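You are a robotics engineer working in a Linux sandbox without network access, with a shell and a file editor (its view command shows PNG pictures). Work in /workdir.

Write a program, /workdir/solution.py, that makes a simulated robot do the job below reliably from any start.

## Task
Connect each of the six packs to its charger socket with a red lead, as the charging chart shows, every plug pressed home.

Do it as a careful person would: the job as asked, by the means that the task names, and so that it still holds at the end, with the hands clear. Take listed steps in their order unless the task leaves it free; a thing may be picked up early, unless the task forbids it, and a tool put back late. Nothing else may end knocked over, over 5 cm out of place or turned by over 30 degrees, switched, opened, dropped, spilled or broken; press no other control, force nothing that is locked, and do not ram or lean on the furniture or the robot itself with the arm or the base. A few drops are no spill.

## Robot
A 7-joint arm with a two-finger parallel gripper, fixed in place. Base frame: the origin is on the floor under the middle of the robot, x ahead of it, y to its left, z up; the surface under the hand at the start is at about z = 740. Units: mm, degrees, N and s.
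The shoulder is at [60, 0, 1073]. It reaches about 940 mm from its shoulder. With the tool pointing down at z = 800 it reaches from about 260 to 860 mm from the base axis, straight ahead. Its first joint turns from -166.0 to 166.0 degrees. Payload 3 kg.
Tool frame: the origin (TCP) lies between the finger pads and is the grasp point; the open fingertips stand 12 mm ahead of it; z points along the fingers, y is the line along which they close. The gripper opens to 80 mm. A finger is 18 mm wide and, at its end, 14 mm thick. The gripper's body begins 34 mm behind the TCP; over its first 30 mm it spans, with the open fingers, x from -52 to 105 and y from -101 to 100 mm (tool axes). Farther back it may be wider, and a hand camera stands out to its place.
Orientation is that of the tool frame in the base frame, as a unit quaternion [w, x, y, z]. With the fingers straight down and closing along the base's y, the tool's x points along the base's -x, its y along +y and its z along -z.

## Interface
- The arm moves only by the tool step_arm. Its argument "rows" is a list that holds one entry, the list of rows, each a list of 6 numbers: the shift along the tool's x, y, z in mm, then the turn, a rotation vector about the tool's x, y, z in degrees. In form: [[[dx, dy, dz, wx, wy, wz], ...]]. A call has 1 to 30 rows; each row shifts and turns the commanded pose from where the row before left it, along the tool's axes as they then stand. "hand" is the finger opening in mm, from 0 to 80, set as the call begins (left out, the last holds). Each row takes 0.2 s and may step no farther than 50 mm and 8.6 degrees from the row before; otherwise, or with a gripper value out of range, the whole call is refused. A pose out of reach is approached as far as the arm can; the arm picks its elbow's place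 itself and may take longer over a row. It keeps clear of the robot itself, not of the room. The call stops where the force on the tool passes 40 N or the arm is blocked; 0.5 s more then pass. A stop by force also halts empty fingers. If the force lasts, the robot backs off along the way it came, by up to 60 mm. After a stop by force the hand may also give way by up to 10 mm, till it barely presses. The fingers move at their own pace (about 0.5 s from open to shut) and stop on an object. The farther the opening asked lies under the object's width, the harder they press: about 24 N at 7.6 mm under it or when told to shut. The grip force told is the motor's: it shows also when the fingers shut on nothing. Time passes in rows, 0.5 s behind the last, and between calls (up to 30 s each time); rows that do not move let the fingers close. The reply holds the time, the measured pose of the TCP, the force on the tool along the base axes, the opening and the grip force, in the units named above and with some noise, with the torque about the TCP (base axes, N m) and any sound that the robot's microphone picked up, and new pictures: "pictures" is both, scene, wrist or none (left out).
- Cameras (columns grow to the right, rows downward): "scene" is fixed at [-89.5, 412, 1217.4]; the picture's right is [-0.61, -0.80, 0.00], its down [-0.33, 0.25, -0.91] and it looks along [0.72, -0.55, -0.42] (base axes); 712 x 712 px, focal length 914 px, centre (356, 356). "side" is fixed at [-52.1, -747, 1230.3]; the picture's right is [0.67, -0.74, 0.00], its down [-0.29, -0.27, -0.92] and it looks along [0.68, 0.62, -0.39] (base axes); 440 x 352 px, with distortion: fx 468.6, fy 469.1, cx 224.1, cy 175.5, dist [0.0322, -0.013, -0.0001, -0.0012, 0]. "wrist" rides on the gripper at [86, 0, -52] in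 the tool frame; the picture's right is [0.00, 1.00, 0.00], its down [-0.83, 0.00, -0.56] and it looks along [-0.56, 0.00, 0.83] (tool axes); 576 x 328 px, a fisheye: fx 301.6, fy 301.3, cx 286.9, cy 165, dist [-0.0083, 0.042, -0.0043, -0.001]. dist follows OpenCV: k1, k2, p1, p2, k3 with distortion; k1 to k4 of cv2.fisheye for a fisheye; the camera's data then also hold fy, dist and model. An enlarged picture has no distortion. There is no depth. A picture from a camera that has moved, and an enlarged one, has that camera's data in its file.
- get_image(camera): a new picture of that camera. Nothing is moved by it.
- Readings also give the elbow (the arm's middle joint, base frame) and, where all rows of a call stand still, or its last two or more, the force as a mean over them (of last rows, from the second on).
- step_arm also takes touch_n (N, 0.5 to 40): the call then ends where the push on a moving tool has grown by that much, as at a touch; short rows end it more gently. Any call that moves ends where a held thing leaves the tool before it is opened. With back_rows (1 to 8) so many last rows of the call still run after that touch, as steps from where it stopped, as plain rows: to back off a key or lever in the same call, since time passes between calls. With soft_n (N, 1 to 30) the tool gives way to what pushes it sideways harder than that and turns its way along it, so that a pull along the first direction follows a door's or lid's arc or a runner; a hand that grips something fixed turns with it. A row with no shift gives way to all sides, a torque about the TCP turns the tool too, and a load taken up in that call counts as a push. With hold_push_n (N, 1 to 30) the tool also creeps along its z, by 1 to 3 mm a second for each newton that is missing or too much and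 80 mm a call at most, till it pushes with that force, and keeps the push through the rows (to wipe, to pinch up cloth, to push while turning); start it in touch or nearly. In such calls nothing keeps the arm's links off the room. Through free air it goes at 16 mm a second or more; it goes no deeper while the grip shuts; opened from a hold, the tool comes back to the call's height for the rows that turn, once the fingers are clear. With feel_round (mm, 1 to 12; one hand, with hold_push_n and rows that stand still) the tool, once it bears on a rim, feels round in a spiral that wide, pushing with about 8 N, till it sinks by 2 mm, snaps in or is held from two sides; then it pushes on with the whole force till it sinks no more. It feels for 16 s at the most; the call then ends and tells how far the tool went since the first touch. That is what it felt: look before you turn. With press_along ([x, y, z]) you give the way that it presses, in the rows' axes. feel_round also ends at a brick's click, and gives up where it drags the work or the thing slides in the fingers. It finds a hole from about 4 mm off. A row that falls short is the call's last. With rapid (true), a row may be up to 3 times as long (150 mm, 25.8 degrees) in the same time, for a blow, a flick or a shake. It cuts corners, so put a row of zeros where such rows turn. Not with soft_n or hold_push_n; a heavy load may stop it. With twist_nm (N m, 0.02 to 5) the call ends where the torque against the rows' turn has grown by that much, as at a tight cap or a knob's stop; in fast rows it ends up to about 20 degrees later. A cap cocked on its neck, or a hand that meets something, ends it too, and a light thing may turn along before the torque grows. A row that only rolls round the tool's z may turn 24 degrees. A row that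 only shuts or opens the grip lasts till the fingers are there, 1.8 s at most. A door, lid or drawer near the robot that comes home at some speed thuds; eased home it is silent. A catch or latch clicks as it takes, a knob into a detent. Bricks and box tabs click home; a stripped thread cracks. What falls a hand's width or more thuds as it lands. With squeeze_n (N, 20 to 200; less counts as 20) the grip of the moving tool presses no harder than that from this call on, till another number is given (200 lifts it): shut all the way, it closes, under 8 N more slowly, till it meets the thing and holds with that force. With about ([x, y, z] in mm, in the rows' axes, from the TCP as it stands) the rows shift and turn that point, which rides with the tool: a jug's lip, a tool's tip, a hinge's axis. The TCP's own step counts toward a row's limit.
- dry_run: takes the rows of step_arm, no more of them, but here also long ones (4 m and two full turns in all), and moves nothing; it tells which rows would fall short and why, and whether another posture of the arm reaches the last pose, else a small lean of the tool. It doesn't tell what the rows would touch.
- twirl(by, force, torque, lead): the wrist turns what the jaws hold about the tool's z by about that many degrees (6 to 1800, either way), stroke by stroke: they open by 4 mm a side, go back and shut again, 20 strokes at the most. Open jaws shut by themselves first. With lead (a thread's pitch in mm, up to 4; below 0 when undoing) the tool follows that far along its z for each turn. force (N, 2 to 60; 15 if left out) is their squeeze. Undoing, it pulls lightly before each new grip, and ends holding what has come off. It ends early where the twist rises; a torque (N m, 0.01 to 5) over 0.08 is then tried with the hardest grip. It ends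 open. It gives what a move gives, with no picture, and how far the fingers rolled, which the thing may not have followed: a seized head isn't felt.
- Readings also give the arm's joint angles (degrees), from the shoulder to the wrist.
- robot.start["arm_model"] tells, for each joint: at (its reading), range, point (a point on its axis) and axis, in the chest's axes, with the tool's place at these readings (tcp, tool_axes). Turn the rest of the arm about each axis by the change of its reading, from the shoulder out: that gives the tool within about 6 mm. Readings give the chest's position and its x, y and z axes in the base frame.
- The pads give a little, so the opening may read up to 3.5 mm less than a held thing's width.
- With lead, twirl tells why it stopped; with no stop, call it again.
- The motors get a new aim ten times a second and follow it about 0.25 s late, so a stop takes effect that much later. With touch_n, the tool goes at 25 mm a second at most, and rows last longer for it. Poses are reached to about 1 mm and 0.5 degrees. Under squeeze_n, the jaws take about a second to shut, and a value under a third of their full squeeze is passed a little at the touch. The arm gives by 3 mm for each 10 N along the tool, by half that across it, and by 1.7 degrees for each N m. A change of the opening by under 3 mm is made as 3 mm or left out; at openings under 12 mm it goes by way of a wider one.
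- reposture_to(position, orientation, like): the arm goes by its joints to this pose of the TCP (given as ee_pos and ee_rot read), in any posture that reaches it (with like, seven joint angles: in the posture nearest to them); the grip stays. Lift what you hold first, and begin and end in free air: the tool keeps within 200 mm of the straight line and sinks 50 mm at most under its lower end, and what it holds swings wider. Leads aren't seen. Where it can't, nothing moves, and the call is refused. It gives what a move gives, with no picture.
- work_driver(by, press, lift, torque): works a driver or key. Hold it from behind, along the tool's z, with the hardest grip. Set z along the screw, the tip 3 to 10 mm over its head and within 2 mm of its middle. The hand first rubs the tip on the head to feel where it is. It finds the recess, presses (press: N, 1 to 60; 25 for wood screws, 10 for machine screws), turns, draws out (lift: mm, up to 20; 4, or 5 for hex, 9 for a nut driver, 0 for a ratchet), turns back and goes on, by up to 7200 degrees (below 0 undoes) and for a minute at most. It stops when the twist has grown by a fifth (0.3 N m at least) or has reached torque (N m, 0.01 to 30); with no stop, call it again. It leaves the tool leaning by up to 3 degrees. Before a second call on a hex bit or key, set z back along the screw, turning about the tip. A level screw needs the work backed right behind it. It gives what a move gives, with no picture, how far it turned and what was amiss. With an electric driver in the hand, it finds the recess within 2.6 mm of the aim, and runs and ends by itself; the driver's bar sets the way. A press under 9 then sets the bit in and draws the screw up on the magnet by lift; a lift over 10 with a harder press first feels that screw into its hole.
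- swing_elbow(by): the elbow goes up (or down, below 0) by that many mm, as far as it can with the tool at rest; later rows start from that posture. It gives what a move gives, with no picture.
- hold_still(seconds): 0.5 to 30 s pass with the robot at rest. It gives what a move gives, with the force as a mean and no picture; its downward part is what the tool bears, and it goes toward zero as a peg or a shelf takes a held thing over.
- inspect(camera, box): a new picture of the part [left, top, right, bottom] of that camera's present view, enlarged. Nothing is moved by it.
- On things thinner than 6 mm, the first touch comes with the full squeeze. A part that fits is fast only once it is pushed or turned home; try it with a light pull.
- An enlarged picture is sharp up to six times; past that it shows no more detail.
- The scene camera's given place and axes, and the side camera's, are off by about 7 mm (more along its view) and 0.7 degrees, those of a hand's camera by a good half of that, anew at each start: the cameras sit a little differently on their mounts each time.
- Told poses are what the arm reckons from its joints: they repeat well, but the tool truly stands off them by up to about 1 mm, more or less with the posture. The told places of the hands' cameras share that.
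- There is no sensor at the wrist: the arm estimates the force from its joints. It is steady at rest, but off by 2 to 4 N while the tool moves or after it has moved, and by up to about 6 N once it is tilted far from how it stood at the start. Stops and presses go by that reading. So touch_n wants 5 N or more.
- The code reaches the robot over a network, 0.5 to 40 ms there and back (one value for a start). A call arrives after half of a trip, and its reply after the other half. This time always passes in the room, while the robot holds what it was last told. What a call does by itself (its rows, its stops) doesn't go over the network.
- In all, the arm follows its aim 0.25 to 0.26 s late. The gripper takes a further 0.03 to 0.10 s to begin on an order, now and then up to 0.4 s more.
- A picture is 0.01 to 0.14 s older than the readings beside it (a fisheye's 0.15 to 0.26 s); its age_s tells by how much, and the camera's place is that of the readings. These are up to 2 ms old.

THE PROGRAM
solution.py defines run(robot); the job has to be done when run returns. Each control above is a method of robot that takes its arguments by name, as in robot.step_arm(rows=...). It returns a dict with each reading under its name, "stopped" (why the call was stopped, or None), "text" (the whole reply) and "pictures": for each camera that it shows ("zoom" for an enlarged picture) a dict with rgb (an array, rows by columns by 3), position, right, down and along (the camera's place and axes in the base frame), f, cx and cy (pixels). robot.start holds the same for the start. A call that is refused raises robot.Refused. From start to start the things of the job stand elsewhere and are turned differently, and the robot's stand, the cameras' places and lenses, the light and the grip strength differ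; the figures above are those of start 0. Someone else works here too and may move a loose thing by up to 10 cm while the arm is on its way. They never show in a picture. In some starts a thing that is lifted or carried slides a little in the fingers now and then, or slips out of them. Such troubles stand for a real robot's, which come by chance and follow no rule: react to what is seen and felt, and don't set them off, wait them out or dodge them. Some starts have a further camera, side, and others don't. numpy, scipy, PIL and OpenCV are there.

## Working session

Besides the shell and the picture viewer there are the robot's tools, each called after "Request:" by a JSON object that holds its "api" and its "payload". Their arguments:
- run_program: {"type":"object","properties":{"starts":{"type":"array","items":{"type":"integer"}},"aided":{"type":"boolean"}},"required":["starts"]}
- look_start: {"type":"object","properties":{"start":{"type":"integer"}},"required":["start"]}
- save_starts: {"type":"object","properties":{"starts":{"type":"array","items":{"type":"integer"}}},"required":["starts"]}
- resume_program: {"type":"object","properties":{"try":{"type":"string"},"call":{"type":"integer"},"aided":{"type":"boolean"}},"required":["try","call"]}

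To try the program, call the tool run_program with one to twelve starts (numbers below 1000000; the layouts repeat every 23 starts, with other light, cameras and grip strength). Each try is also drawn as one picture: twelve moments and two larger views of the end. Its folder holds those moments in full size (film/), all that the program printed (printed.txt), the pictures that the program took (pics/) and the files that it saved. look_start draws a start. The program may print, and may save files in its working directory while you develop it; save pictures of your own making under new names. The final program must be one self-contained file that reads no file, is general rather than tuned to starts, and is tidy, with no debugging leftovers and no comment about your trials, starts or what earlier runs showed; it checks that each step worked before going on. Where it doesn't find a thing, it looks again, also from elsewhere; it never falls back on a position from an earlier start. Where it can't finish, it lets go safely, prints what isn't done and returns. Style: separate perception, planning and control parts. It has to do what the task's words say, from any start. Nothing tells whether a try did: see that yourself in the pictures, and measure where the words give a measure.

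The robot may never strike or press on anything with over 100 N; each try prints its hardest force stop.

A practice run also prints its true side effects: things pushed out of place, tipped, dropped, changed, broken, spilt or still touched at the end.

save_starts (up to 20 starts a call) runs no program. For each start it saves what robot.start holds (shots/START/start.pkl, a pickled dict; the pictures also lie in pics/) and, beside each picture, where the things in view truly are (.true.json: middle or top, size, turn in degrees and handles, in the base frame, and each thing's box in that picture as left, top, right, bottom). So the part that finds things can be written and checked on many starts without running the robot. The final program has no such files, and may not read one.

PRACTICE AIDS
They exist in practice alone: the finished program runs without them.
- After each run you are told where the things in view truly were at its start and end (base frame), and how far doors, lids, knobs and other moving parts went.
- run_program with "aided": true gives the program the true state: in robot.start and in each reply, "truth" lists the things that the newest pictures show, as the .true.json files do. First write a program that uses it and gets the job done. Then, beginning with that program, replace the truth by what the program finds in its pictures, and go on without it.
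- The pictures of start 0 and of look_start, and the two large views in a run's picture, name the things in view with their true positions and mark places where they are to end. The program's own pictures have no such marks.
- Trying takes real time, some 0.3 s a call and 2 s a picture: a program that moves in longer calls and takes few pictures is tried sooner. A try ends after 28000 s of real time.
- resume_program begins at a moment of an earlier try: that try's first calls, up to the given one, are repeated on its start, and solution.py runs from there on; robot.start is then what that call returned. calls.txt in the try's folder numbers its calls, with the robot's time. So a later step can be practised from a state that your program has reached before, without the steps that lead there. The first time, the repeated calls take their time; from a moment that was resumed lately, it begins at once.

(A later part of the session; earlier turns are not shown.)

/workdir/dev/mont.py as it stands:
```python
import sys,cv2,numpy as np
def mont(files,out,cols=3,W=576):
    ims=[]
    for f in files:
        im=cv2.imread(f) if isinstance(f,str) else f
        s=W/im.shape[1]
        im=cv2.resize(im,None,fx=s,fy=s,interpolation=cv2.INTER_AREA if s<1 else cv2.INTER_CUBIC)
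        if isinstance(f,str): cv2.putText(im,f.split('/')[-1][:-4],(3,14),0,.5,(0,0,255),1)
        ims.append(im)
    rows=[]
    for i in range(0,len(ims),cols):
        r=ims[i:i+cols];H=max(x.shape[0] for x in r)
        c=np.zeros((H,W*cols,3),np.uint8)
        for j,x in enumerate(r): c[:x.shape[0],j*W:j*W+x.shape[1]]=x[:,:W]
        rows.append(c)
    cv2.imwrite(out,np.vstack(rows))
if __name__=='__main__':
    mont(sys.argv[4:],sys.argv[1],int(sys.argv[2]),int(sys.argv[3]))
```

```bash
cd /workdir; cat src/a_head.py src/b_view.py src/g_plan.py
```

```text
"""Connect six battery packs to their charger sockets, as the charging chart shows.

The plugs lie flat and the sockets face up.  So each plug is gripped across its
width, swivelled upright in the fingers against the front of a pack, measured in
the hand and pressed into its socket.

Lengths are in mm and angles in degrees.  After the survey everything is told in
the station frame: origin on the table under the middle of the row of pack
sockets, x towards the charger, y to the left, z up.  A tool pose is a position,
a heading (the way the tool's x, and so its camera, points) and a tilt (by which
the fingers point towards the heading).
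"""
import itertools
from dataclasses import dataclass

import cv2
import numpy as np
from scipy import ndimage
from scipy.optimize import least_squares, linear_sum_assignment
from scipy.spatial.transform import Rotation

# ---------------------------------------------------------------------------
# Shapes of the things and of the hand
# ---------------------------------------------------------------------------

TABLE_GUESS = 740.0
PITCH = 50.0
ROW_GAP = 97.3
PACK_TOP = 33.0
CHARGER_TOP = 51.0
PACK_FRONT = -17.0
CHARGER_BACK = 165.0
SOCKET_RIM = (16.1, 8.8)
# Lowest and highest corners of the packs, their strap, their plate, the charger, its feet and the chart.
STATION_BOXES = [((PACK_FRONT, -146, 0), (57, 146, PACK_TOP)), ((21, -160, 0), (31, 160, 40)),
                 ((-26, -163, 0), (66, 163, 4)), ((76, -153, 0), (CHARGER_BACK, 153, CHARGER_TOP)),
                 ((108, -178, 0), (137, 178, 7)), ((275, -700, 0), (500, 400, 0.5))]
WORK_REACH = (330.0, 520.0)

# A plug's frame has its origin at the tip, x out of the nose and y across the width.
# Its parts: from x, to x, width, thickness, chamfer of the +y side, radius of the edges.
PLUG_PARTS = ((-9.0, 0.0, 13.6, 6.6, 1.4, 1.0),
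              (-19.0, -7.1, 15.7, 7.4, 1.9, 0.0),
              (-32.2, -16.5, 16.8, 9.6, 0.0, 1.2))
PLUG_LENGTH, PLUG_WIDTH, PLUG_THICKNESS = 32.2, 17.0, 10.0
BOOT_END = 38.7
CABLE_RADIUS = 2.4
CABLE_LENGTH = 215.0
GRIP_BEHIND_TIP = 24.5
HOME_DEPTH = 8.3

CAMERA_AT = np.array([86.0, 0.0, -52.0])
CAMERA_ALONG = np.array([-0.562, 0.0, 0.827])
SHOULDER = np.array([60.0, 0.0, 1073.0])
TRAVEL_HEIGHT = 175.0
STEEPEST_TILT = 46.0
SWIVEL_LOAD = 3.8
UP = np.array([0.0, 0.0, 1.0])


class Trouble(Exception):
    """A step did not work."""


# ---------------------------------------------------------------------------
# Geometry
# ---------------------------------------------------------------------------

def vec(*values):
    return np.array(values, float)


def unit(v):
    return v / (np.linalg.norm(v, axis=-1, keepdims=True) + 1e-12)


def turn(rotvec):
    return Rotation.from_rotvec(rotvec, degrees=True).as_matrix()


def towards(heading):
    return vec(np.cos(np.radians(heading)), np.sin(np.radians(heading)), 0)


def heading_of(v):
    return float(np.degrees(np.arctan2(v[1], v[0])))


def nearest_turn(angle, to):
    """The angle, give or take whole turns, that lies nearest to another."""
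    return angle + 360 * round((to - angle) / 360)


def box_distance(points, boxes):
    """How far each point lies from the nearest box; below zero inside it."""
    low, high = np.moveaxis(np.array(boxes, float), 1, 0)
    beyond = np.maximum(low - points[..., None, :], points[..., None, :] - high)
    return (np.linalg.norm(np.maximum(beyond, 0), axis=-1) + np.minimum(beyond.max(-1), 0)).min(-1)


def tool_axes(heading, tilt=0.0, lean=0.0):
    return Rotation.from_euler("ZYX", [heading, -tilt, 180 + lean], degrees=True).as_matrix()


def pose_at(place, heading, tilt=0.0, lean=0.0):
    return vec(*place, heading, tilt, lean)


def raised(pose, by):
    return pose + vec(0, 0, by, 0, 0, 0)


def at_level(pose, z):
    return raised(pose, z - pose[2])


@dataclass
class Frame:
    """A place and three axes (the columns of a matrix)."""
    origin: np.ndarray
    axes: np.ndarray

    def outward(self, points):
        return np.asarray(points, float) @ self.axes.T + self.origin

    def inward(self, points):
        return (np.asarray(points, float) - self.origin) @ self.axes

    def carry(self, inner):
        return Frame(self.outward(inner.origin), self.axes @ inner.axes)

    def relative(self, outer):
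        return Frame(self.inward(outer.origin), self.axes.T @ outer.axes)


def level_frame(x, y, z, heading):
    return Frame(vec(x, y, z), turn([0, 0, heading]))


def tool_frame(pose):
    return Frame(pose[:3], tool_axes(*pose[3:]))


def nominal_sockets():
    """The six pack sockets and the six charger sockets, each row from the left."""
    return np.array([[x, (2.5 - k) * PITCH, z]
                     for x, z in ((0, PACK_TOP), (ROW_GAP, CHARGER_TOP)) for k in range(6)])


# ---------------------------------------------------------------------------
# Perception: pictures
# ---------------------------------------------------------------------------

@dataclass
class View:
    """An enlarged picture of the hand camera, with the tool's pose as it was taken."""
    rgb: np.ndarray
    tool: Frame
    told: Frame
    focal: float
    centre: np.ndarray
    mount: np.ndarray

    def camera(self, mount=None):
        """The camera's pose, put right by the measured error of its mount."""
        mount = self.mount if mount is None else mount
        return self.tool.carry(Frame(self.told.origin + mount[:3], turn(mount[3:]) @ self.told.axes))

    def project(self, points, mount=None):
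        local = self.camera(mount).inward(points)
        return local[..., :2] / np.maximum(local[..., 2:], 1.0) * self.focal + self.centre

    def rays(self, pixels):
        flat = (np.asarray(pixels, float) - self.centre) / self.focal
        return np.concatenate([flat, np.ones_like(flat[..., :1])], -1) @ self.camera().axes.T

    def at_height(self, pixels, z):
        eye, rays = self.camera().origin, self.rays(pixels)
        return eye + rays * (z - eye[2]) / np.minimum(rays[..., 2:], -1e-3)

    def shows(self, pixels, margin=0):
        size = np.array(self.rgb.shape[1::-1])
        return ((pixels >= margin) & (pixels <= size - 1 - margin)).all(-1)

    def colours(self, points):
        return sample(self.rgb, self.project(points))


def sample(image, pixels):
    """The image's values at pixel positions of any shape; zero outside it."""
    flat = np.asarray(pixels, np.float32).reshape(-1, 2)
    padded = np.zeros((-(-len(flat) // 1024) * 1024, 2), np.float32)
    padded[:len(flat)] = flat
    values = cv2.remap(image, padded.reshape(-1, 1024, 2), None, cv2.INTER_LINEAR)
    return values.reshape((-1,) + image.shape[2:])[:len(flat)].reshape(
        np.shape(pixels)[:-1] + image.shape[2:])


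def ramp(values, low, high):
    return np.clip((values - low) / (high - low), 0, 1)


def white_balance(rgb):
    """Gains that make the table, which fills most of an overview, grey."""
    pixels = rgb.reshape(-1, 3).astype(np.float32)
    top = pixels.max(1)
    grey = pixels[(top > 70) & (top < 245) & (top - pixels.min(1) < 0.25 * top)]
    if len(grey) < 1000:
        return np.ones(3, np.float32)
    return np.median(grey.mean(1, keepdims=True) / grey, axis=0).astype(np.float32)


def hue_saturation(rgb):
    hsv = cv2.cvtColor(np.asarray(rgb, np.float32).reshape(-1, 1, 3), cv2.COLOR_RGB2HSV)
    hsv = hsv.reshape(np.shape(rgb))
    return (hsv[..., 0] + 60) % 360 - 60, hsv[..., 1] * hsv[..., 2] / (hsv[..., 2] + 8)


def yellowness(rgb):
    hue, saturation = hue_saturation(rgb)
    return (ramp(hue, 20, 29) * ramp(hue, 58, 50) * ramp(saturation, 0.25, 0.5)).astype(np.float32)


def redness(rgb):
    hue, saturation = hue_saturation(rgb)
    return (ramp(hue, -25, -15) * ramp(hue, 22, 15) * ramp(saturation, 0.25, 0.5)).astype(np.float32)


def blobs(mask, least):
    """The pixels (column, row) of each connected part of a mask."""
    labels, _ = ndimage.label(mask)
    found = []
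    for number, window in enumerate(ndimage.find_objects(labels), 1):
        rows, columns = np.nonzero(labels[window] == number)
        if len(rows) >= least:
            found.append(np.stack([columns + window[1].start, rows + window[0].start], 1).astype(float))
    return found



# ---------------------------------------------------------------------------
# Planning: where the hand can be
# ---------------------------------------------------------------------------

def box_points(low, high, spacing):
    sides = [np.linspace(a, b, max(2, int((b - a) / spacing) + 1)) for a, b in zip(low, high)]
    return np.stack(np.meshgrid(*sides), -1).reshape(-1, 3)


HAND_BODY = np.concatenate([box_points(low, high, 10) for low, high in (
    ((-22, -102, -44), (22, 102, -34)), ((-32, -102, -100), (32, 102, -50)),
    ((-52, -20, -95), (-28, 20, -45)), ((73, -16, -70), (100, 16, -42)), ((-45, -45, -160), (45, 45, -100)))])
FINGER = np.concatenate([box_points((-9, 0, -6), (9, 14, 12), 4.5), box_points((-10, 6, -34), (10, 26, -16), 6)])
PAD = box_points((-8.5, 0, -8.5), (8.5, 0, 8.5), 1)


def viewpoint(target, distance, heading, tilt):
    """The pose from which the hand camera looks at a point."""
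    return pose_at(target - tool_axes(heading, tilt) @ (CAMERA_AT + distance * CAMERA_ALONG), heading, tilt)


class Site:
    """What is known of the station: its frame, its sockets and which of them hold a plug."""

    def __init__(self, frame, sockets):
        self.frame = frame
        self.sockets = sockets
        self.plugged = set()

    def plug_in(self, socket):
        """The frame of a plug that is home in a socket."""
        return Frame(self.sockets[socket] - HOME_DEPTH * UP, turn([0, 0, 90]) @ turn([0, 90, 0]))

    def headings(self, place):
        """The least and the greatest heading that the wrist allows at a place."""
        bearing = heading_of(self.frame.outward(place)) - heading_of(self.frame.axes[:, 0])
        return bearing + 70, bearing + 380

    def reaches(self, pose):
        tool = self.frame.carry(tool_frame(pose))
        wrist = tool.outward([0, 0, -207]) - 88 * towards(heading_of(tool.origin))
        least, greatest = self.headings(pose[:3])
        return np.linalg.norm(wrist - SHOULDER) < 695 and np.hypot(*tool.origin[:2]) > 285 and least <= pose[3] <= greatest

    def room(self, pose, opening):
        """How far the hand keeps off the station and the plugs in it."""
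        fingers = [(FINGER + [0, opening / 2, 0]) * [1, side, 1] for side in (-1, 1)]
        points = tool_frame(pose).outward(np.concatenate([HAND_BODY] + fingers))
        plugs = [(self.sockets[k] - [13, 10, 0], self.sockets[k] + [13, 10, 40]) for k in self.plugged]
        return box_distance(points[points[:, 2] < 130], STATION_BOXES + plugs).min()


def in_front(place):
    """Whether a place lies in the free part of the table, between the robot and the packs."""
    return -225 < place[0] < PACK_FRONT - 10 and abs(place[1]) < 215


# ---------------------------------------------------------------------------
# Planning: grasps
# ---------------------------------------------------------------------------

@dataclass
class Grasp:
    pose: np.ndarray
    opening: float
    width: float
    cost: float

    def swept(self):
        """Points just over the table that the fingers stand on or sweep as they shut."""
        strip = box_points((-10, self.width / 2 + 3, 0), (10, self.opening / 2 + 15, 0), 2)
        place = tool_frame(self.pose).outward([0, 0, 10])
        return level_frame(*place[:2], 3, self.pose[3]).outward(np.concatenate([strip, strip * [1, -1, 1]]))


def fingertip_drop(axes, opening):
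    """How far the lowest corner of the fingers lies under the TCP."""
    return abs(axes[2]) @ [9, opening / 2 + 14, 12]


def plug_grasps(plug, least_dip):
    """Ways to grip a plug with its nose dipping by at least so much in the hand, best first."""
    nose = plug.axes[:, 0]
    grasps = []
    for face, width, most_askew in ((1, PLUG_WIDTH, 20), (2, PLUG_THICKNESS, 30)):
        for swerve, lean in itertools.product(range(-48, 49, 6), (0, -12, 12)):
            heading = nearest_turn(heading_of(nose) + swerve, 225)
            pitch = np.degrees(np.arctan2(-nose[2], nose @ towards(heading)))
            tilt = np.clip(least_dip - pitch, 0, STEEPEST_TILT)
            axes = tool_axes(heading, tilt, lean)
            askew = np.degrees(np.arccos(min(1, abs(axes[:, 1] @ plug.axes[:, face]))))
            if askew > most_askew or pitch + tilt < least_dip - 8:
                continue
            opening = np.ptp(plug.outward(PLUG_CORNERS[1:]) @ axes[:, 1]) + 15
            place = along_plug(plug, 27) - axes @ [1, 0, 4]
            lift = max(0, fingertip_drop(axes, opening) + 0.4 - place[2])
            place = place + lift * (UP + 0.25 * towards(heading))
            if (along_plug(plug, 27) - place) @ axes[:, 2] < 11:
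                cost = askew / most_askew + abs(swerve) / 60 + abs(lean) / 50 + lift / 20
                grasps.append(Grasp(pose_at(place, heading, tilt, lean), opening, width, cost))
    return sorted(grasps, key=lambda grasp: grasp.cost)


def cable_grasps(place, heading, opening):
    """Ways to pinch a cable that runs through a point along a heading, best first."""
    z = max(place[2] + 3, 12.4)
    return [Grasp(pose_at([*place[:2], z], nearest_turn(heading + swerve + back, 225)), opening, 2 * CABLE_RADIUS, abs(swerve) / 30)
            for swerve in (0, -15, 15, -30, 30) for back in (0, 180)]


def first_possible(site, grasps):
    return next((grasp for grasp in grasps if site.reaches(grasp.pose) and site.reaches(raised(grasp.pose, 120))
                 and site.room(grasp.pose, grasp.opening) > 3), None)


# ---------------------------------------------------------------------------
# Planning: paths with a plug in the hand
# ---------------------------------------------------------------------------

def swivel_path(held, spot, heading):
    """Poses that stand a held plug's tip on a spot of the table and turn the hand upright over it."""
    count = int((93 - dip_of(held)) / 4) + 2
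    step = turn([0, (dip_of(held) - 93) / count, 0])
    path = []
    for _ in range(count + 1):
        tilt = max(-32, dip_of(held) - (95 if across_width(held) else 92))
        axes = tool_axes(heading, tilt)
        under = -(held.outward(PLUG_CORNERS[0]) @ axes[2]).min() + 1
        path.append(pose_at([*(spot[:2] - (axes @ held.origin)[:2]), under - SWIVEL_LOAD], heading, tilt))
        pad = held.inward(PAD)
        touching = (abs(pad[:, 0] + GRIP_BEHIND_TIP) < 8) & (abs(pad[:, 1]) < 8.9) & (abs(pad[:, 2]) < 5.3)
        pivot = PAD[touching].mean(0) if touching.any() else vec(-5, 0, 5)
        held = Frame(pivot + step @ (held.origin - pivot), step @ held.axes)
    return path


def over_socket(held, socket, heading):
    """The pose that stands a held plug upright with its tip in the mouth of a socket."""
    tilt = dip_of(held) - 90
    return pose_at(socket - tool_axes(heading, tilt) @ held.origin, heading, tilt)


def tether_height(anchor, place):
    """How high the TCP may carry a plug whose lead is plugged in at the anchor."""
    apart = np.linalg.norm(place[:2] - anchor[:2])
    return min(anchor[2] + 20 + np.sqrt(max(138 ** 2 - max(apart - 15, 0) ** 2, 40 ** 2)), 170)


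def orbit(anchor, start, goal):
    """Poses that take the free plug round the plugged one, the hand turning along with the lead."""
    ends = [pose[:3] - anchor for pose in (start, goal)]
    first = nearest_turn(heading_of(ends[0]), 180)
    last = nearest_turn(heading_of(ends[1]), 0 if goal[3] < 180 else 360)
    radii = [np.linalg.norm(end[:2]) for end in ends]
    path = []
    for part in np.linspace(0, 1, 13)[1:]:
        azimuth = first + (last - first) * np.interp(part, [0, 0.2, 0.8, 1], [0, 0.08, 0.95, 1])
        place = anchor + towards(azimuth) * np.interp(part, [0, 0.25, 0.7, 1], [radii[0], 55, 55, radii[1]])
        angles = start[3:] + (goal[3:] - start[3:]) * min(1, part / 0.75)
        path.append(vec(*place[:2], tether_height(anchor, place), *angles))
    return path
```

```bash
cd /workdir; cat src/h_arm.py src/i_skills.py src/j_job.py; cat dev/hook.py dev/build.sh dev/t_a.py
```

```text
# ---------------------------------------------------------------------------
# Control: the arm
# ---------------------------------------------------------------------------

class Arm:
    """Moves the tool through poses (x, y, z, heading, tilt, lean) of the working frame."""

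    def __init__(self, robot):
        self.robot = robot
        self.frame = level_frame(0, 0, 0, 0)
        self.mount = np.zeros(6)
        self.gains = None
        self.sounds = []
        self.reply = robot.start
        self.aim = self.tool

    @property
    def tool(self):
        w, x, y, z = self.reply["ee_rot"]
        return self.frame.relative(Frame(vec(*self.reply["ee_pos"]), Rotation.from_quat([x, y, z, w]).as_matrix()))

    @property
    def pose(self):
        """The commanded pose; its heading counts the turns of the wrist."""
        joints = self.reply["joint angles"]
        wound = 180 + joints[0] + joints[2] - joints[6] - heading_of(self.frame.axes[:, 0])
        heading, dip, roll = Rotation.from_matrix(self.aim.axes).as_euler("ZYX", degrees=True)
        return pose_at(self.aim.origin, nearest_turn(heading, wound), -dip, roll % 360 - 180)

    @property
    def force(self):
        return vec(*self.reply["force"]) @ self.frame.axes

    @property
    def opening(self):
        return self.reply["grip_width"]

    def work_in(self, frame):
        """Make a frame, told in the present working frame, the working frame."""
        self.aim = frame.relative(self.aim)
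        self.frame = self.frame.carry(frame)

    def _send(self, rows, end, **options):
        self.reply = self.robot.step_arm(rows=[rows], **options)
        self.sounds += str(self.reply.get("heard") or "").replace(",", " ").split()
        stopped = self.reply["stopped"]
        self.aim = self.tool if stopped or "hold_push_n" in options or "soft_n" in options else end
        return stopped

    def move(self, *poses, step=40.0, swing=8.0, settle=0, **options):
        """Go through the poses in straight lines.  Returns why it stopped short, or None."""
        frames, here = [self.aim], self.pose
        for pose in poses:
            change = pose - here
            count = int(max(np.linalg.norm(change[:3]) / step, abs(change[3:]).sum() / swing)) + 1
            frames += [tool_frame(here + part * change) for part in np.arange(1, count + 1) / count]
            here = pose
        frames += frames[-1:] * settle
        rows = []
        for before, after in zip(frames, frames[1:]):
            change = before.relative(after)
            rows.append([*change.origin.tolist(), *Rotation.from_matrix(change.axes).as_rotvec(degrees=True).tolist()])
        for first in range(0, len(rows), 30):
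            part = rows[first:first + 30]
            stopped = self._send(part, frames[first + len(part)], **options)
            if stopped:
                return stopped
        return None

    def go(self, *poses, **options):
        """Go through the poses in free air, and make sure of getting there."""
        stopped = self.move(*poses, **options)
        if stopped:
            raise Trouble(f"the arm was stopped on its way ({stopped})")
        if np.linalg.norm(self.tool.origin - self.aim.origin) > 6:
            self.aim = self.tool
            raise Trouble("the arm fell short")

    def stay(self, rows=1, **options):
        return self._send([[0.0] * 6] * rows, self.aim, **options)

    def look(self, size, at=(288, 164)):
        """An enlarged picture of a square of the hand camera's view."""
        half = size // 2
        box = [max(at[0] - half, 0), max(at[1] - half, 0), min(at[0] + half, 576), min(at[1] + half, 328)]
        picture = self.robot.inspect(camera="wrist", box=box)["pictures"]["zoom"]
        if self.gains is None:
            self.gains = white_balance(picture["rgb"])
        axes = Rotation.from_matrix(np.array([picture[key] for key in ("right", "down", "along")]).T).as_matrix()
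        told = self.tool.relative(self.frame.relative(Frame(vec(*picture["position"]), axes)))
        return View(picture["rgb"].astype(np.float32) * self.gains, self.tool, told,
                    picture["f"], vec(picture["cx"], picture["cy"]), self.mount)

    def travel(self, goal, **options):
        """Go to a pose over the top of the leads."""
        here = self.pose
        way = [at_level(pose, TRAVEL_HEIGHT) for pose in (here, goal) if pose[2] < TRAVEL_HEIGHT]
        self.go(*way, goal, **options)


# ---------------------------------------------------------------------------
# Control: looking
# ---------------------------------------------------------------------------

def look_at(arm, site, target, distance, size, heading=180.0, tilt=30.0):
    """A view of a place, from as near to the wanted pose as the arm reaches."""
    heading = np.clip(heading, *np.add(site.headings(target), (12, -12)))
    poses = (viewpoint(target, distance * nearer, heading + swerve, tilt - less)
             for nearer in (1, 0.9) for swerve in (0, -25, 25) for less in (0, 10, 20, 30, 40))
    pose = next((pose for pose in poses if site.reaches(pose)), None)
    if pose is None:
        raise Trouble("a place that has to be looked at is out of reach")
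    arm.travel(pose, settle=3, hand=80)
    return arm.look(size)


def find_site(arm):
    """Look round till the station is found, and measure it."""
    scene = arm.robot.start["pictures"]["scene"]
    watched = scene["position"] + scene["along"] * (TABLE_GUESS - scene["position"][2]) / scene["along"][2]
    for swerve, away in itertools.product((0, 25, -25, 50, -50), (560, 480)):
        bearing = heading_of(watched) + swerve
        arm.move(viewpoint(towards(bearing) * away + UP * TABLE_GUESS, 410, 180 + bearing, 34), settle=2, hand=80)
        station = find_station(arm.look(440), TABLE_GUESS)
        if station is not None:
            arm.work_in(station)
            return measure_site(arm)
    raise Trouble("the charger and the packs are not to be seen")


def measure_site(arm):
    """Measure the sockets, and with them the camera's mount, from all round."""
    for shift in (0, 25, -25):
        views = []
        for y, distance, heading, tilt in ((0, 320, 180, 34), (0, 280, 95, 34), (0, 240, 95, 0),
                                           (0, 280, 270, 40), (60, 190, 270, 0), (-70, 190, 270, 0)):
            arm.move(viewpoint(vec(ROW_GAP / 2, y + shift, 40), distance, heading, tilt), settle=3)
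            views.append(arm.look(280))
        found = calibrate(views, level_frame(0, 0, 0, 0))
        if found is not None:
            arm.mount, station, sockets = found
            arm.work_in(station)
            return Site(arm.frame, sockets)
    raise Trouble("the sockets could not be measured")


def read_chart(arm, site):
    """For each pack the socket that the chart gives it."""
    for y, z in ((0, 300), (70, 330), (-70, 330), (0, 360)):
        packs = pack_colours(look_at(arm, site, vec(0, y / 2, PACK_TOP), z + 20, 328))
        arm.travel(pose_at((90, y, z), 180, -14), settle=3)
        swatches = chart_colours(arm.look(440))
        numbers = None if swatches is None else match_colours(packs, swatches)
        if numbers is not None:
            return [6 + number for number in numbers]
    raise Trouble("the chart could not be read")


def measure_plug(arm, site, rough):
    """A plug's frame from two close views, given roughly where it is."""
    middle = middle_of(rough)
    heading = np.clip(nearest_turn(heading_of(rough.axes[:, 0]), 225), *np.add(site.headings(middle), (50, -50)))
    outlines = []
    for swerve in sorted((-38, 38), key=lambda swerve: abs(heading + swerve - arm.pose[3])):
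        outline = outline_at(look_at(arm, site, middle, 275, 110, heading + swerve, 0), middle, 22)
        if outline is None:
            raise Trouble("a plug is no longer where it was seen")
        outlines.append(outline)
    plug, miss = fit_anyhow(outlines, meeting_point(outlines))
    if miss > 1.0 or not -3 < lowest_point(plug) < 70:
        raise Trouble("a plug is not seen clearly")
    return plug


def measure_held(arm):
    """The plug in the hand, in the tool's frame."""
    for _ in range(2):
        arm.stay(2)
        if arm.opening < 6.5:
            raise Trouble("the plug has slipped out of the fingers")
        held = fit_held(arm.look(138, at=(287, 259)), arm.opening)
        if held is not None:
            return held
        arm.go(arm.pose + vec(-20, 0, 10, 0, 0, 0))
    raise Trouble("the plug in the hand is not seen clearly")


# ---------------------------------------------------------------------------
# Control: handling
# ---------------------------------------------------------------------------

def pick(arm, grasp):
    """Lower the open fingers round a thing and shut them on it."""
    arm.travel(raised(grasp.pose, 60), hand=grasp.opening)
    arm.go(raised(grasp.pose, 14), step=15)
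    arm.move(grasp.pose, step=4, touch_n=7)
    if arm.tool.origin[2] > grasp.pose[2] + 4:
        raise Trouble("the fingers came down on something")
    arm.stay(4, hand=0)
    if not grasp.width - 3.5 < arm.opening < grasp.width + 3:
        raise Trouble("the fingers did not shut on what they were meant to")


def let_go(arm):
    """Open the fingers a little and take the hand straight up."""
    arm.stay(3, hand=min(arm.opening + 16, 80))
    arm.go(raised(arm.pose, 30), step=10)
    arm.go(at_level(arm.pose, max(arm.pose[2], TRAVEL_HEIGHT)), step=20)


def lay_out(arm, grasp):
    """Take a loose lead to the free part of the table and lay it down along the packs."""
    pick(arm, grasp)
    by_plug = grasp.width > 2 * CABLE_RADIUS
    start, end = (120, -110) if by_plug else (-120, 80)
    x, y = grasp.pose[:2]
    heading = 270 if by_plug else grasp.pose[3]
    arm.go(at_level(grasp.pose, 90), pose_at((min(x, -150), y, 170), grasp.pose[3]),
           pose_at((-150, y * 0.7, 270), heading), pose_at((-135, start, 270), heading), step=22, settle=2)
    down = pose_at((-135, end, 0), heading, *grasp.pose[4:])
    down[2] = fingertip_drop(tool_frame(down).axes, arm.opening) + 1
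    arm.go(raised(down, 14), step=18)
    arm.move(down, step=4, touch_n=7)
    let_go(arm)


def stand_up(arm, site):
    """Swivel the plug that has just been gripped upright in the fingers, with its tip on the table."""
    here = arm.pose
    choices = [(here[:3], here[3])] + [(vec(-120, y, 0), heading) for heading in (here[3], 180)
                                       for y in (np.clip(here[1], -130, 130),)]
    spot, heading = next((choice for choice in choices if all(
        site.room(pose_at((*choice[0][:2], 26), choice[1], tilt), 17) > 12 for tilt in (-32, 0))), choices[-1])
    lookout = pose_at((*spot[:2], 60), heading, 15)
    arm.go(at_level(here, 50), lookout, step=15)
    for _ in range(5):
        held = measure_held(arm)
        if held.origin[2] < 24 and dip_of(held) > 60:
            break
        if dip_of(held) > 86:
            return held
        path = swivel_path(held, spot, heading)
        arm.go(raised(path[0], 14), step=15)
        arm.move(*path, step=3, swing=5)
        arm.go(raised(path[-1], 15), lookout, step=15)
    raise Trouble("the plug would not stand upright in the fingers")


def press_home(arm, mouth):
    """From above a socket, press the held plug in till it snaps home."""
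    arm.go(raised(mouth, 4), step=12, settle=1)
    arm.sounds.clear()
    arm.move(raised(mouth, -8), step=3, touch_n=7)
    arm.stay(5, hold_push_n=27, feel_round=3)
    if "snap" not in arm.sounds and mouth[2] - arm.tool.origin[2] > 3:
        arm.move(raised(arm.pose, -13), step=2, touch_n=35)
    if "snap" not in arm.sounds:
        raise Trouble("a plug did not snap home")


def plug_into_pack(arm, site, held, pack):
    socket = site.sockets[pack]
    arm.go(at_level(arm.pose, 120), pose_at((-175, socket[1] - 20, 250), 270), step=25, settle=2)
    arm.go(pose_at((-60, socket[1] - 10, 90), 270), step=15)
    held = measure_held(arm)
    mouth = over_socket(held, socket, 270)
    arm.go(raised(mouth, 20), step=12)
    press_home(arm, mouth)
    site.plugged.add(pack)
    let_go(arm)


def plug_into_charger(arm, site, held, pack, socket):
    anchor, target = site.sockets[pack], site.sockets[socket]
    heading = (270 if target[1] < anchor[1] else 90) if across_width(held) else 360
    mouth = over_socket(held, target, heading)
    arm.go(*orbit(anchor, arm.pose, mouth), step=12, swing=6)
    press_home(arm, mouth)
    site.plugged.add(socket)
    let_go(arm)


# ---------------------------------------------------------------------------
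# The job
# ---------------------------------------------------------------------------

def best_hold(site, view, plugs):
    """The best way to take one of the loose leads in a view, and the plug if it is by a plug."""
    holds = []
    for plug in plugs:
        grasp = first_possible(site, plug_grasps(plug, 12))
        if grasp is not None and clutter(view, grasp.swept()) < 0.03:
            holds.append((grasp.cost + grasp.pose[0] / 100, grasp, plug))
    for place, heading in cable_stretches(view):
        grasp = first_possible(site, cable_grasps(place, heading, 20))
        if grasp is not None and clutter(view, grasp.swept()) < 0.02:
            holds.append((2.5 + grasp.cost + grasp.pose[0] / 100, grasp, None))
    return min(holds, key=lambda hold: hold[0])[1:] if holds else (None, None)


def grip_steeply(arm, site, rough):
    """Grip a plug so that it can be stood upright; False if the hand has no room for that."""
    plug = measure_plug(arm, site, rough)
    grasp = first_possible(site, plug_grasps(plug, 48))
    if grasp is not None:
        pick(arm, grasp)
    return grasp is not None


def take_loose_lead(arm, site, side):
    for _ in range(4):
        view = look_at(arm, site, vec(-110, 0, 0), 370, 440)
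        plugs = [plug for plug in loose_plugs(view) if in_front(middle_of(plug)) and abs(plug.origin[1]) < 165]
        for plug in sorted(plugs, key=lambda plug: plug.origin[1]):
            if first_possible(site, plug_grasps(plug, 48)) and grip_steeply(arm, site, plug):
                return
        grasp = None
        if plugs:
            grasp, plug = best_hold(site, view, plugs)
        for y in (side * 260, -side * 260):
            if grasp is None:
                view = look_at(arm, site, vec(50, y, 0), 370, 328)
                grasp, plug = best_hold(site, view, loose_plugs(view))
        if grasp is None:
            raise Trouble("no loose lead is found")
        lay_out(arm, grasp)
    raise Trouble("no lead could be laid out")


def take_free_end(arm, site, pack):
    anchor = site.sockets[pack]
    view = look_at(arm, site, vec(-80, anchor[1] + 30, 20), 340, 328, tilt=20)
    plugs = [plug for plug in loose_plugs(view) if np.linalg.norm(plug.origin - anchor) < 260]
    lengths = [cable_between(view, site.plug_in(pack), plug) for plug in plugs]
    if not np.isfinite(lengths).any():
        raise Trouble("the free end of the lead is not found")
    if not grip_steeply(arm, site, plugs[int(np.argmin(lengths))]):
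        raise Trouble("no room for the free end")


def connect(arm, site, pack, socket, side):
    take_loose_lead(arm, site, side)
    plug_into_pack(arm, site, stand_up(arm, site), pack)
    take_free_end(arm, site, pack)
    plug_into_charger(arm, site, stand_up(arm, site), pack, socket)


def run(robot):
    arm = Arm(robot)
    site = find_site(arm)
    chart = read_chart(arm, site)
    for pack, side in ((2, 1), (3, -1), (1, 1), (4, -1), (0, 1), (5, -1)):
        connect(arm, site, pack, chart[pack], side)

# ---- dev hooks
import pickle, time, sys, traceback
LOG=[];G={}
SCENES=True
np.set_printoptions(precision=1,suppress=True,linewidth=200)
_look=Arm.look
def look(self,size,at=(288,164)):
    v=_look(self,size,at)
    f=sys._getframe(1);tag=f.f_code.co_name
    if tag=='look_at': tag=sys._getframe(2).f_code.co_name
    LOG.append(dict(tag=tag,t=self.reply['time_s'],jpg=cv2.imencode('.png',np.clip(v.rgb,0,255).astype(np.uint8))[1],tool=(v.tool.origin,v.tool.axes),told=(v.told.origin,v.told.axes),f=v.focal,c=v.centre,mount=v.mount.copy(),frame=(self.frame.origin,self.frame.axes),gains=self.gains,opening=self.opening,plugged=sorted(G['site'].plugged) if 'site' in G else []))
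    G['arm']=self
    return v
Arm.look=look
def save(**extra):
    if 'site' in G: extra.update(sockets=G['site'].sockets)
    pickle.dump(dict(log=LOG,**extra),open('log.pkl','wb'))
def descr(p): 
    a=p.axes; return f"{along_plug(p,19)} h{heading_of(a[:,0]):.0f} p{np.degrees(np.arcsin(-a[2,0])):.0f} r{np.degrees(np.arctan2(a[2,1],a[2,2])):.0f}"
def say(*a): print(f"{G['arm'].reply['time_s']:.0f}s",*a)
def aided(arm): return arm.robot.start.get('truth') is not None
def truths(arm):
    if not aided(arm): return []
    return [(arm.frame.inward(t['centre']),t.get('yaw'),t.get('tilt')) for t in arm.robot.get_image(camera='scene').get('truth') or [] if 'plug' in t['name']]
def near(arm,c):
    return ' '.join(f"err{c-p} tilt{t}" for p,y,t in truths(arm) if np.linalg.norm(p-c)<20)
def seats(arm):
    T=truths(arm);out=''
    for k in sorted(G['site'].plugged):
        c=along_plug(G['site'].plug_in(k),19)
        for p,y,t in T:
            if np.linalg.norm(p-c)<20: out+=f" {'pc'[k//6]}{k%6+1}:{(p-c)[2]:.1f}/{t}"
    return out
def scene(arm,tag='scene'):
    if not SCENES: return
    if 'cam' not in G: G['cam']=arm.robot.get_image(camera='scene')['pictures']['scene']
    c=G['cam']
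    P=arm.frame.outward(vec(0,np.clip(arm.tool.origin[1],-150,150)*0.5,60))-c['position']
    u=np.array([P@c['right'],P@c['down']])/(P@c['along'])*c['f']+[c['cx'],c['cy']]
    u=np.clip(u,200,510).astype(int).tolist()
    pic=arm.robot.inspect(camera='scene',box=[u[0]-200,u[1]-200,u[0]+200,u[1]+200])['pictures']['zoom']
    LOG.append(dict(tag=tag,t=arm.reply['time_s'],jpg=cv2.imencode('.png',pic['rgb'])[1]))
def wrap(name,after=None,before=None):
    f=globals()[name]
    def g(*a,**k):
        if before: before(*a,**k)
        try: r=f(*a,**k)
        except Trouble as t:
            if not getattr(t,'seen',0): t.seen=1;say('TROUBLE in',name,t,G['arm'].pose,G['arm'].opening);scene(G['arm'],'trouble')
            raise
        if after: after(r,*a,**k)
        return r
    globals()[name]=g
def _site(r,arm):
    G['site']=r;print('CAL=',(arm.mount.round(3).tolist(),arm.frame.origin.round(2).tolist(),round(heading_of(arm.frame.axes[:,0]),3),arm.gains.astype(float).round(4).tolist()),r.sockets[6:].mean(0))
wrap('measure_site',_site)
wrap('measure_plug',lambda r,arm,*a:say('plug',descr(r),near(arm,along_plug(r,19))))
wrap('measure_held',lambda r,arm:say(' held',r.origin,f"{dip_of(r):.0f}",'W' if across_width(r) else 'T',near(arm,arm.tool.outward(along_plug(r,19))) if dip_of(r)>80 else ''))
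wrap('pick',lambda r,arm,g:say('pick',g.pose,'w',arm.opening,f"dz{arm.tool.origin[2]-g.pose[2]:.1f}"))
wrap('press_home',lambda r,arm,m:(say(' pressed',arm.tool.origin-m[:3],arm.pose[3:]-m[3:],arm.sounds),scene(arm,'pressed')))
wrap('plug_into_pack',lambda r,arm,site,h,k:(say(f'PACK {k+1}',seats(arm)),scene(arm,'pack')))
wrap('plug_into_charger',lambda r,arm,site,h,k,c:(say(f'CHARGER {c-5}',seats(arm),arm.sounds),scene(arm,'charger')))
for n in ('lay_out','stand_up','take_free_end','take_loose_lead'): wrap(n)
_run=run
def run(robot):
    try: _run(robot)
    finally: save()
def resume(robot,cal,plugged=()):
    mount,origin,heading,gains=cal
    arm=Arm(robot);arm.mount=vec(*mount);arm.work_in(level_frame(*origin,heading));arm.gains=np.array(gains,np.float32)
    site=Site(arm.frame,nominal_sockets());site.plugged=set(plugged);G.update(arm=arm,site=site);return arm,site
#!/bin/bash
# build.sh test.py  -> dev build; build.sh -> final
cd /workdir
if [ -z "$1" ]; then cat src/*.py > solution.py; else cat src/*.py dev/hook.py "$@" > solution.py; fi
python3 -m py_compile solution.py
def settle_at(arm,goal):
    cmd=goal.copy();E=[]
    for k in range(8):
        arm.move(cmd,step=10,settle=1)
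        e=goal[:3]-arm.tool.origin;E.append(round(float(np.linalg.norm(e[:2])),1))
        if np.linalg.norm(e[:2])<0.25: break
        cmd[:3]+=e*0.8
    return cmd,E
def _run(robot):
    arm,site=resume(robot,([-3.731, 1.748, 5.766, -0.142, -0.04, 0.216], [519.03, -142.59, 739.96], -0.021, [0.9801, 0.9974, 1.0238]),[])
    held=measure_held(arm)
    mouth=over_socket(held,site.sockets[2],270)
    arm.go(raised(mouth,20),step=10)
    for dx,dy in ((0,0),(0,.5),(0,1),(0,-.5),(0,-1),(0,-1.5),(.5,0),(1,0),(1.5,0),(-.5,0),(-1,0),(-1.5,0),(0,0)):
        m=mouth+vec(dx,dy,0,0,0,0)
        arm.go(raised(m,4),step=5)
        cmd,E=settle_at(arm,raised(m,1));f0=arm.force
        out=''
        for d in (2.5,4.5):
            arm.move(raised(cmd,-d),step=1,settle=1);out+=f" {arm.tool.origin-mouth[:3]} {(arm.force-f0)[2]:.0f}N"
        print(dx,dy,E,out)
    for d in range(6,19,1):
        arm.move(raised(cmd,-d),step=1,settle=3)
        print(' ',d,arm.tool.origin-mouth[:3],arm.force-f0,arm.sounds,near(arm,along_plug(site.plug_in(2),19)) if d>9 else '')
```

```bash
cd /workdir; cat src/d_plugs.py src/f_cables.py; cat dev/lib.py dev/show.py; ls runs | tail -20
```

```text
# ---------------------------------------------------------------------------
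# Perception: the plugs
# ---------------------------------------------------------------------------

def part_corners(back, front, width, thickness, chamfer, radius):
    y, z = width / 2 - radius, thickness / 2 - radius
    section = [(-y, z), (y - chamfer, z), (y, z - chamfer)]
    return np.array([(x, across, side * up) for x in (back + radius, front - radius)
                     for across, up in section for side in (-1, 1)])


PLUG_CORNERS = np.array([part_corners(*part) for part in PLUG_PARTS])
# In the hand's shadow an upright plug looks a little smaller, and so farther off, than it is.
SHADOW_SHIFT = vec(2.0, 0.0, -1.0)


def plug_frame(middle, heading, pitch=0.0, roll=0.0):
    """The frame of a plug whose nose dips by the pitch."""
    axes = turn([0, 0, heading]) @ turn([0, pitch, 0]) @ turn([roll, 0, 0])
    return Frame(middle + axes[:, 0] * PLUG_LENGTH / 2, axes)


def along_plug(plug, behind_tip):
    return plug.origin - np.multiply.outer(behind_tip, plug.axes[:, 0])


def middle_of(plug):
    return along_plug(plug, PLUG_LENGTH / 2)


@dataclass
class Outline:
    """The edge of a yellow patch.  Where it is hidden, something may lie in front of the plug."""
    view: View
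    pixels: np.ndarray
    hidden: np.ndarray
    patch: np.ndarray
    spacing: float

    def near(self, plug, within):
        """The part of the outline that lies near a plug's silhouette."""
        keep = self.misses(plug) < within
        return Outline(self.view, self.pixels[keep], self.hidden[keep], self.patch, self.spacing)

    def misses(self, plug):
        """How far each pixel of the edge lies outside the plug's silhouette, in mm."""
        camera = self.view.camera()
        local = camera.inward(plug.outward(PLUG_CORNERS))
        corners = local[..., :2] / local[..., 2:]
        edge = (self.pixels - self.view.centre) / self.view.focal
        distances = []
        for part, flat, depth in zip(PLUG_PARTS, corners, local[..., 2].mean(1)):
            hull = flat[cv2.convexHull((flat * 1000).astype(np.float32), returnPoints=False)[:, 0]]
            normals = unit(np.roll(hull, -1, 0) - hull) @ [[0, -1], [1, 0]]
            distances.append((edge @ normals.T - (hull * normals).sum(1)).max(1) * depth - part[5])
        distance = np.min(distances, 0)
        return np.where(self.hidden, np.maximum(distance, 0), distance)

    def boot_seen(self, plug):
        """How well the colours behind a plug fit its black boot and red cable, from 0 to 1."""
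        across = np.linspace(-3, 3, 7)[:, None, None] * plug.axes[:, 1]
        colours = self.view.colours(along_plug(plug, np.arange(34.0, 48.0)) + across)
        yellow = np.median(sample(self.view.rgb, self.patch)[:, 0])
        black = ramp(colours[:, :4].max(-1), 0.45 * yellow, 0.3 * yellow)
        return float(np.sort(black, 0)[-3:].mean() + np.sort(redness(colours[:, 7:]), 0)[-2:].mean()) / 2


def yellow_outlines(view, depth):
    """The outlines of all yellow patches of about a plug's size, at about this distance."""
    per_mm = view.focal / depth
    rgb = cv2.GaussianBlur(view.rgb, (0, 0), 0.7)
    yellow, red = yellowness(rgb) > 0.3, redness(rgb) > 0.5
    warmth = rgb[..., 0] - rgb[..., 2]

    def disc(radius):
        return cv2.getStructuringElement(cv2.MORPH_ELLIPSE, (2 * int(radius * per_mm + 0.5) + 1,) * 2)

    core = cv2.morphologyEx(yellow.astype(np.uint8), cv2.MORPH_OPEN, disc(0.9))
    bridged = core | (cv2.morphologyEx(core, cv2.MORPH_CLOSE, disc(5)) & cv2.dilate(red.astype(np.uint8), disc(1.5)))
    outlines = []
    for patch in blobs(bridged, 110 * per_mm ** 2):
        columns, rows = patch.astype(int).T
        near = np.zeros(yellow.shape, np.uint8)
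        near[rows, columns] = 1
        mask = (cv2.dilate(near, disc(1.0)) > 0) & yellow & (warmth > 0.45 * np.median(warmth[rows, columns]))
        contours = cv2.findContours(mask.astype(np.uint8), cv2.RETR_EXTERNAL, cv2.CHAIN_APPROX_NONE)[0]
        contours = [contour[:, 0] for contour in contours if len(contour) > 12 * per_mm]
        if not contours:
            continue
        every = int(0.7 * per_mm) + 1
        pixels = np.concatenate(contours).astype(float)[::every]
        smooth = cv2.GaussianBlur(mask.astype(np.float32), (0, 0), 1.5)
        outward = -unit(np.stack([sample(smooth, pixels + step) - sample(smooth, pixels - step)
                                  for step in np.eye(2)], 1))
        beyond = sample(rgb, pixels + outward * (1.5 + 0.8 * per_mm))
        hidden = (redness(beyond) > 0.3) | (beyond.max(1) < 0.3 * np.median(rgb[rows, columns, 0]))
        outlines.append(Outline(view, pixels + 0.5 * outward, hidden, patch, every / per_mm))
    return outlines


def fit_plug(outlines, guess, free, extra=None):
    """Move a plug along and about its own axes (0 to 5) till it fills the outlines.

    Returns the plug and its mean miss.  extra gives further misses for a plug."""
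    pivot = vec(-PLUG_LENGTH / 2, 0, 0)

    def moved(x):
        change = np.zeros(6)
        change[free] = x
        axes = turn(change[3:] * 4)
        return guess.carry(Frame(change[:3] + pivot - axes @ pivot, axes))

    def misses(x):
        plug = moved(x)
        return np.concatenate([outline.misses(plug) for outline in outlines] + ([extra(plug)] if extra else []))

    x = np.zeros(len(free))
    for scale in (2.0, 0.3):
        for _ in range(8):
            now = misses(x)
            slopes = np.stack([(misses(x + 0.02 * step) - now) / 0.02 for step in np.eye(len(x))], 1)
            weighted = slopes.T / (1 + (now / scale) ** 2)
            change = np.linalg.solve(weighted @ slopes + 0.05 * np.eye(len(x)), -weighted @ now)
            x += change / max(1, abs(change).max() / 4)
            if abs(change).max() < 0.03 * scale:
                break
    seen = np.concatenate([~outline.hidden for outline in outlines])
    final = np.minimum(abs(misses(x)[:len(seen)]), 2)
    return moved(x), float(final.sum() / max(seen.sum(), 1)) + (seen.mean() < 0.25)


def fit_lying(outline):
    """The plug, lying flat on the table, that fits an outline best, and its miss."""
    points = outline.view.at_height(outline.patch, PLUG_THICKNESS / 2)
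    axis = np.linalg.eigh(np.cov(points.T))[1][:, -1]
    fits = [fit_plug([outline], plug_frame(points.mean(0), heading_of(side * axis)), [0, 1, 5]) for side in (-1, 1)]
    return min(fits, key=lambda fit: fit[1] - 0.5 * outline.boot_seen(fit[0]))


def lowest_point(plug):
    return plug.outward(PLUG_CORNERS)[..., 2].min() - 1.0


def fit_anyhow(outlines, middle=None):
    """The plug, in any attitude, that fits outlines from one or more views, and its miss.

    Without a rough middle the plug is taken to touch the table."""
    def rate(plug, miss):
        return miss - 0.5 * np.mean([outline.boot_seen(plug) for outline in outlines])

    def on_table(plug):
        return [lowest_point(plug)] * 10

    guesses = []
    for heading, pitch, roll in itertools.product(range(0, 360, 30), (0, 35, 65), (0, 60, 120)):
        place = middle
        if middle is None:
            height = -lowest_point(plug_frame(np.zeros(3), heading, pitch, roll))
            place = outlines[0].view.at_height(outlines[0].patch.mean(0), height)
        plug = plug_frame(place, heading, pitch, roll)
        guesses.append((rate(plug, np.mean([abs(outline.misses(plug)).mean() for outline in outlines]) / 3), plug))
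    guesses.sort(key=lambda guess: guess[0])
    fits = [fit_plug(outlines, plug, list(range(6)), on_table if middle is None else None) for _, plug in guesses[:8]]
    best = min(fits, key=lambda fit: rate(*fit))
    flipped = best[0].carry(Frame(np.zeros(3), turn([180, 0, 0])))
    other = fit_plug(outlines, flipped, list(range(6)), on_table if middle is None else None)
    return min(best, other, key=lambda fit: rate(*fit))


def meeting_point(outlines):
    """Where the lines of sight to the patches come closest together."""
    rays = [unit(outline.view.rays(outline.patch.mean(0))) for outline in outlines]
    across = [np.eye(3) - np.outer(ray, ray) for ray in rays]
    return np.linalg.solve(sum(across), sum(a @ o.view.camera().origin for a, o in zip(across, outlines)))


def outline_at(view, place, within):
    """The outline that lies nearest to a point as the view shows it, or None."""
    depth = view.camera().inward(place)[2]
    pixel = view.project(place)
    outlines = [(np.linalg.norm(outline.patch.mean(0) - pixel) * depth / view.focal, outline)
                for outline in yellow_outlines(view, depth)]
    off, nearest = min(outlines, key=lambda pair: pair[0], default=(np.inf, None))
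    return nearest if off < within else None


def held_frame(grip, dip, roll):
    """A plug in the tool's frame, gripped at a point, its nose dipping from x towards z."""
    axes = turn([0, -dip, 0]) @ turn([180 + roll, 0, 0])
    return Frame(grip + GRIP_BEHIND_TIP * axes[:, 0], axes)


def dip_of(held):
    return float(np.degrees(np.arctan2(held.axes[2, 0], held.axes[0, 0])))


def across_width(held):
    return abs(held.axes[1, 1]) > 0.5


def fit_held(view, opening):
    """The plug between the fingers, in the tool's frame; None if it is not seen well."""
    view = View(view.rgb, level_frame(0, 0, 0, 0), view.told, view.focal, view.centre, view.mount)
    outline = outline_at(view, vec(0, 0, 13), 25)
    if outline is None:
        return None
    rolls, free = ((0, 180), [0, 1, 2, 4]) if opening > 12.5 else ((90, 270), [0, 1, 2, 5])
    best, most = None, 0.0
    for dip, roll in itertools.product((15, 40, 65, 90), rolls):
        plug = held_frame(vec(-3, 0, 7), dip, roll)
        for within in (7.0, 1.2):
            part = outline.near(plug, within)
            if len(part.pixels) < 20:
                break
            plug = fit_plug([part], plug, free)[0]
        fitting = (abs(outline.misses(plug)[~outline.hidden]) < 0.3).sum() * outline.spacing
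        if fitting > most:
            best, most = plug, fitting
    if most < 35 or abs(best.origin[1]) > 2.5:
        return None
    part = outline.near(best, 0.8)
    first, last = view.project(along_plug(best, vec(19, 31)))[:, 1]
    part.hidden |= (part.pixels[:, 1] > first) & (part.pixels[:, 1] < last)
    plug = fit_plug([part], best, free)[0]
    return Frame(plug.origin + SHADOW_SHIFT * ramp(dip_of(plug), 30, 80), plug.axes)


# ---------------------------------------------------------------------------
# Perception: the leads
# ---------------------------------------------------------------------------

def behind_station(view, points):
    """Whether the lines of sight to these points meet the station."""
    pixels = view.project(points)
    return np.any([box_distance(view.at_height(pixels, z), STATION_BOXES) < 2 for z in (6, 20, 33, 51)], axis=0)


def loose_plugs(view):
    """The plugs that lie or stand on the table, as well as one view tells."""
    plugs = []
    for outline in yellow_outlines(view, view.camera().origin[2]):
        place = view.at_height(outline.patch.mean(0), PLUG_THICKNESS / 2)
        if behind_station(view, place) or place[0] > WORK_REACH[0] or abs(place[1]) > WORK_REACH[1]:
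            continue
        plug, miss = fit_lying(outline)
        if miss > 0.45 or outline.boot_seen(plug) < 0.65:
            standing, its_miss = fit_anyhow([outline])
            if standing.axes[2, 0] < -0.25 and its_miss < 0.7 * miss:
                plug, miss = standing, its_miss
        if miss < 0.9 and outline.boot_seen(plug) > 0.6:
            plugs.append(plug)
    return plugs


def cable_stretches(view):
    """Middles and headings of nearly straight stretches of the cables that lie on the table."""
    xs, ys = np.arange(-WORK_REACH[0], WORK_REACH[0]), np.arange(-WORK_REACH[1], WORK_REACH[1])
    grid = np.stack(np.broadcast_arrays(xs[:, None], ys, CABLE_RADIUS), -1)
    red = redness(view.colours(grid)) > 0.5
    depth = ndimage.distance_transform_edt(red)
    ridge = (depth >= 1.9) & (depth > ndimage.maximum_filter(depth, 3) - 0.5) & (ndimage.maximum_filter(depth, 13) < 4.2)
    points = grid[ridge]
    points = points[~behind_station(view, points)]
    stretches = []
    for point in points:
        if any(np.linalg.norm(point - taken) < 10 for taken, _ in stretches[-40:]):
            continue
        near = points[np.linalg.norm(points - point, axis=1) < 13]
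        if len(near) < 15:
            continue
        spread, axes = np.linalg.eigh(np.cov(near[:, :2].T))
        if spread[1] > 40 and spread[0] < 2.5:
            stretches.append((near.mean(0), heading_of(axes[:, 1])))
    return stretches


def clutter(view, points):
    """The share of these points of the table on which something lies."""
    colours = view.colours(points)
    dark = colours.max(-1) < 0.4 * np.median(view.rgb[::8, ::8, 1])
    hue, saturation = hue_saturation(colours)
    return float(np.mean(dark | (saturation > np.where(abs(hue - 210) < 25, 0.55, 0.3))))


def cable_between(view, first, second):
    """How long the red line is that joins two plugs in a view, in mm; infinite if none does."""
    ends = np.array([along_plug(plug, BOOT_END + 5) for plug in (first, second)])
    per_mm = view.focal / view.camera().inward(ends)[:, 2].mean()
    shrink = 1 / (2 * per_mm)
    red = cv2.resize(redness(view.rgb), None, fx=shrink, fy=shrink, interpolation=cv2.INTER_AREA) > 0.25
    red = ndimage.binary_dilation(red)
    rows, columns = np.indices(red.shape)
    reached, goal = (np.hypot(columns - x, rows - y) < 4 for x, y in view.project(ends) * shrink)
    for step in range(int(CABLE_LENGTH * 0.65)):
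        reached = ndimage.binary_dilation(reached, ndimage.generate_binary_structure(2, 1 + step % 2)) & red
        if (reached & goal).any():
            return 2.0 * step
    return np.inf
import glob,pickle,sys,json
exec(''.join(open(f).read() for f in sorted(glob.glob('/workdir/src/*.py'))))
np.set_printoptions(precision=2,suppress=True,linewidth=170)
sys.path.insert(0,'/workdir/dev')
from mont import mont
def mkview(l): return View(l['rgb'].astype(np.float32),Frame(*l['tool']),Frame(*l['told']),l['f'],l['c'],l['mount'])
class Lazy(dict):
    def __missing__(self,k):
        if k=='rgb': return cv2.imdecode(self['jpg'],1)
        raise KeyError(k)
def load(run):
    D=pickle.load(open(glob.glob(f'/workdir/runs/{run}*')[0]+'/log.pkl','rb')) if '_' not in run else pickle.load(open(f'/workdir/runs/{run}/log.pkl','rb'))
    if isinstance(D,dict): D['log']=[Lazy(l) for l in D['log']]
    return D
def bgr(v): return np.ascontiguousarray(np.clip(v.rgb if hasattr(v,'rgb') else v,0,255).astype(np.uint8)[...,::-1])
def oldviews(run,tag=None,mount=np.zeros(6)):
    out=[]
    for l in load(run):
        if l['cam']!='wrist' or l['box'] is None or (tag is not None and l['tag']!=tag): continue
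        p=l['pic'];T=Frame(l['p'],l['R']);A=Rotation.from_matrix(np.array([p[k] for k in('right','down','along')]).T).as_matrix()
        out.append(View(p['rgb'].astype(np.float32),T,T.relative(Frame(p['position'],A)),p['f'],vec(p['cx'],p['cy']),mount))
    return out
SURVEY={k:(f'013_start{k}' if k==1 else f'014_start{k}' if k<12 else f'015_start{k}') for k in range(23)}
def ortho(v,x0,x1,y0,y1,z=4,res=1.0):
    xs=np.arange(x1,x0,-res);ys=np.arange(y1,y0,-res)
    P=np.stack(np.broadcast_arrays(xs[:,None],ys[None,:],z*1.0),-1)
    return v.colours(P)
def draw(im,v,plug,c=(0,255,0)):
    for part in PLUG_CORNERS:
        h=cv2.convexHull((v.project(plug.outward(part))*16).astype(np.int32)); cv2.polylines(im,[h],True,c,1,cv2.LINE_AA,4)
def descr(p): 
    a=p.axes; return f"{along_plug(p,19)} h{heading_of(a[:,0]):.1f} pitch{np.degrees(np.arcsin(-a[2,0])):.1f} roll{np.degrees(np.arctan2(a[2,1],a[2,2])):.1f}"
"""show.py run tag[,tag] cols W [idx...] : montage of logged looks"""
exec(open('/workdir/dev/lib.py').read())
import os
if os.path.exists('/workdir/v/a.png'): os.remove('/workdir/v/a.png')
run=sys.argv[1]
L=[l for l in load(run)['log'] if l['tag'] in sys.argv[2].split(',') or sys.argv[2]=='all']
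if len(sys.argv)>5: L=[L[int(k)] for k in sys.argv[5:]]
ims=[]
for l in L:
    im=bgr(l['rgb']);cv2.putText(im,f"{l['tag']} {l['t']:.0f}",(3,22),0,.8,(255,0,0),2);ims.append(im)
mont(ims,'/workdir/v/a.png',int(sys.argv[3]),int(sys.argv[4]))
015_start19
015_start20
015_start21
015_start22
016_start0
017_start0
018_start0
019_start0
020_start0
021_start0
022_start0
023_start0
024_start0
025_start0
025_start13
025_start20
025_start4
026_start20
027_start0
028_start0
```

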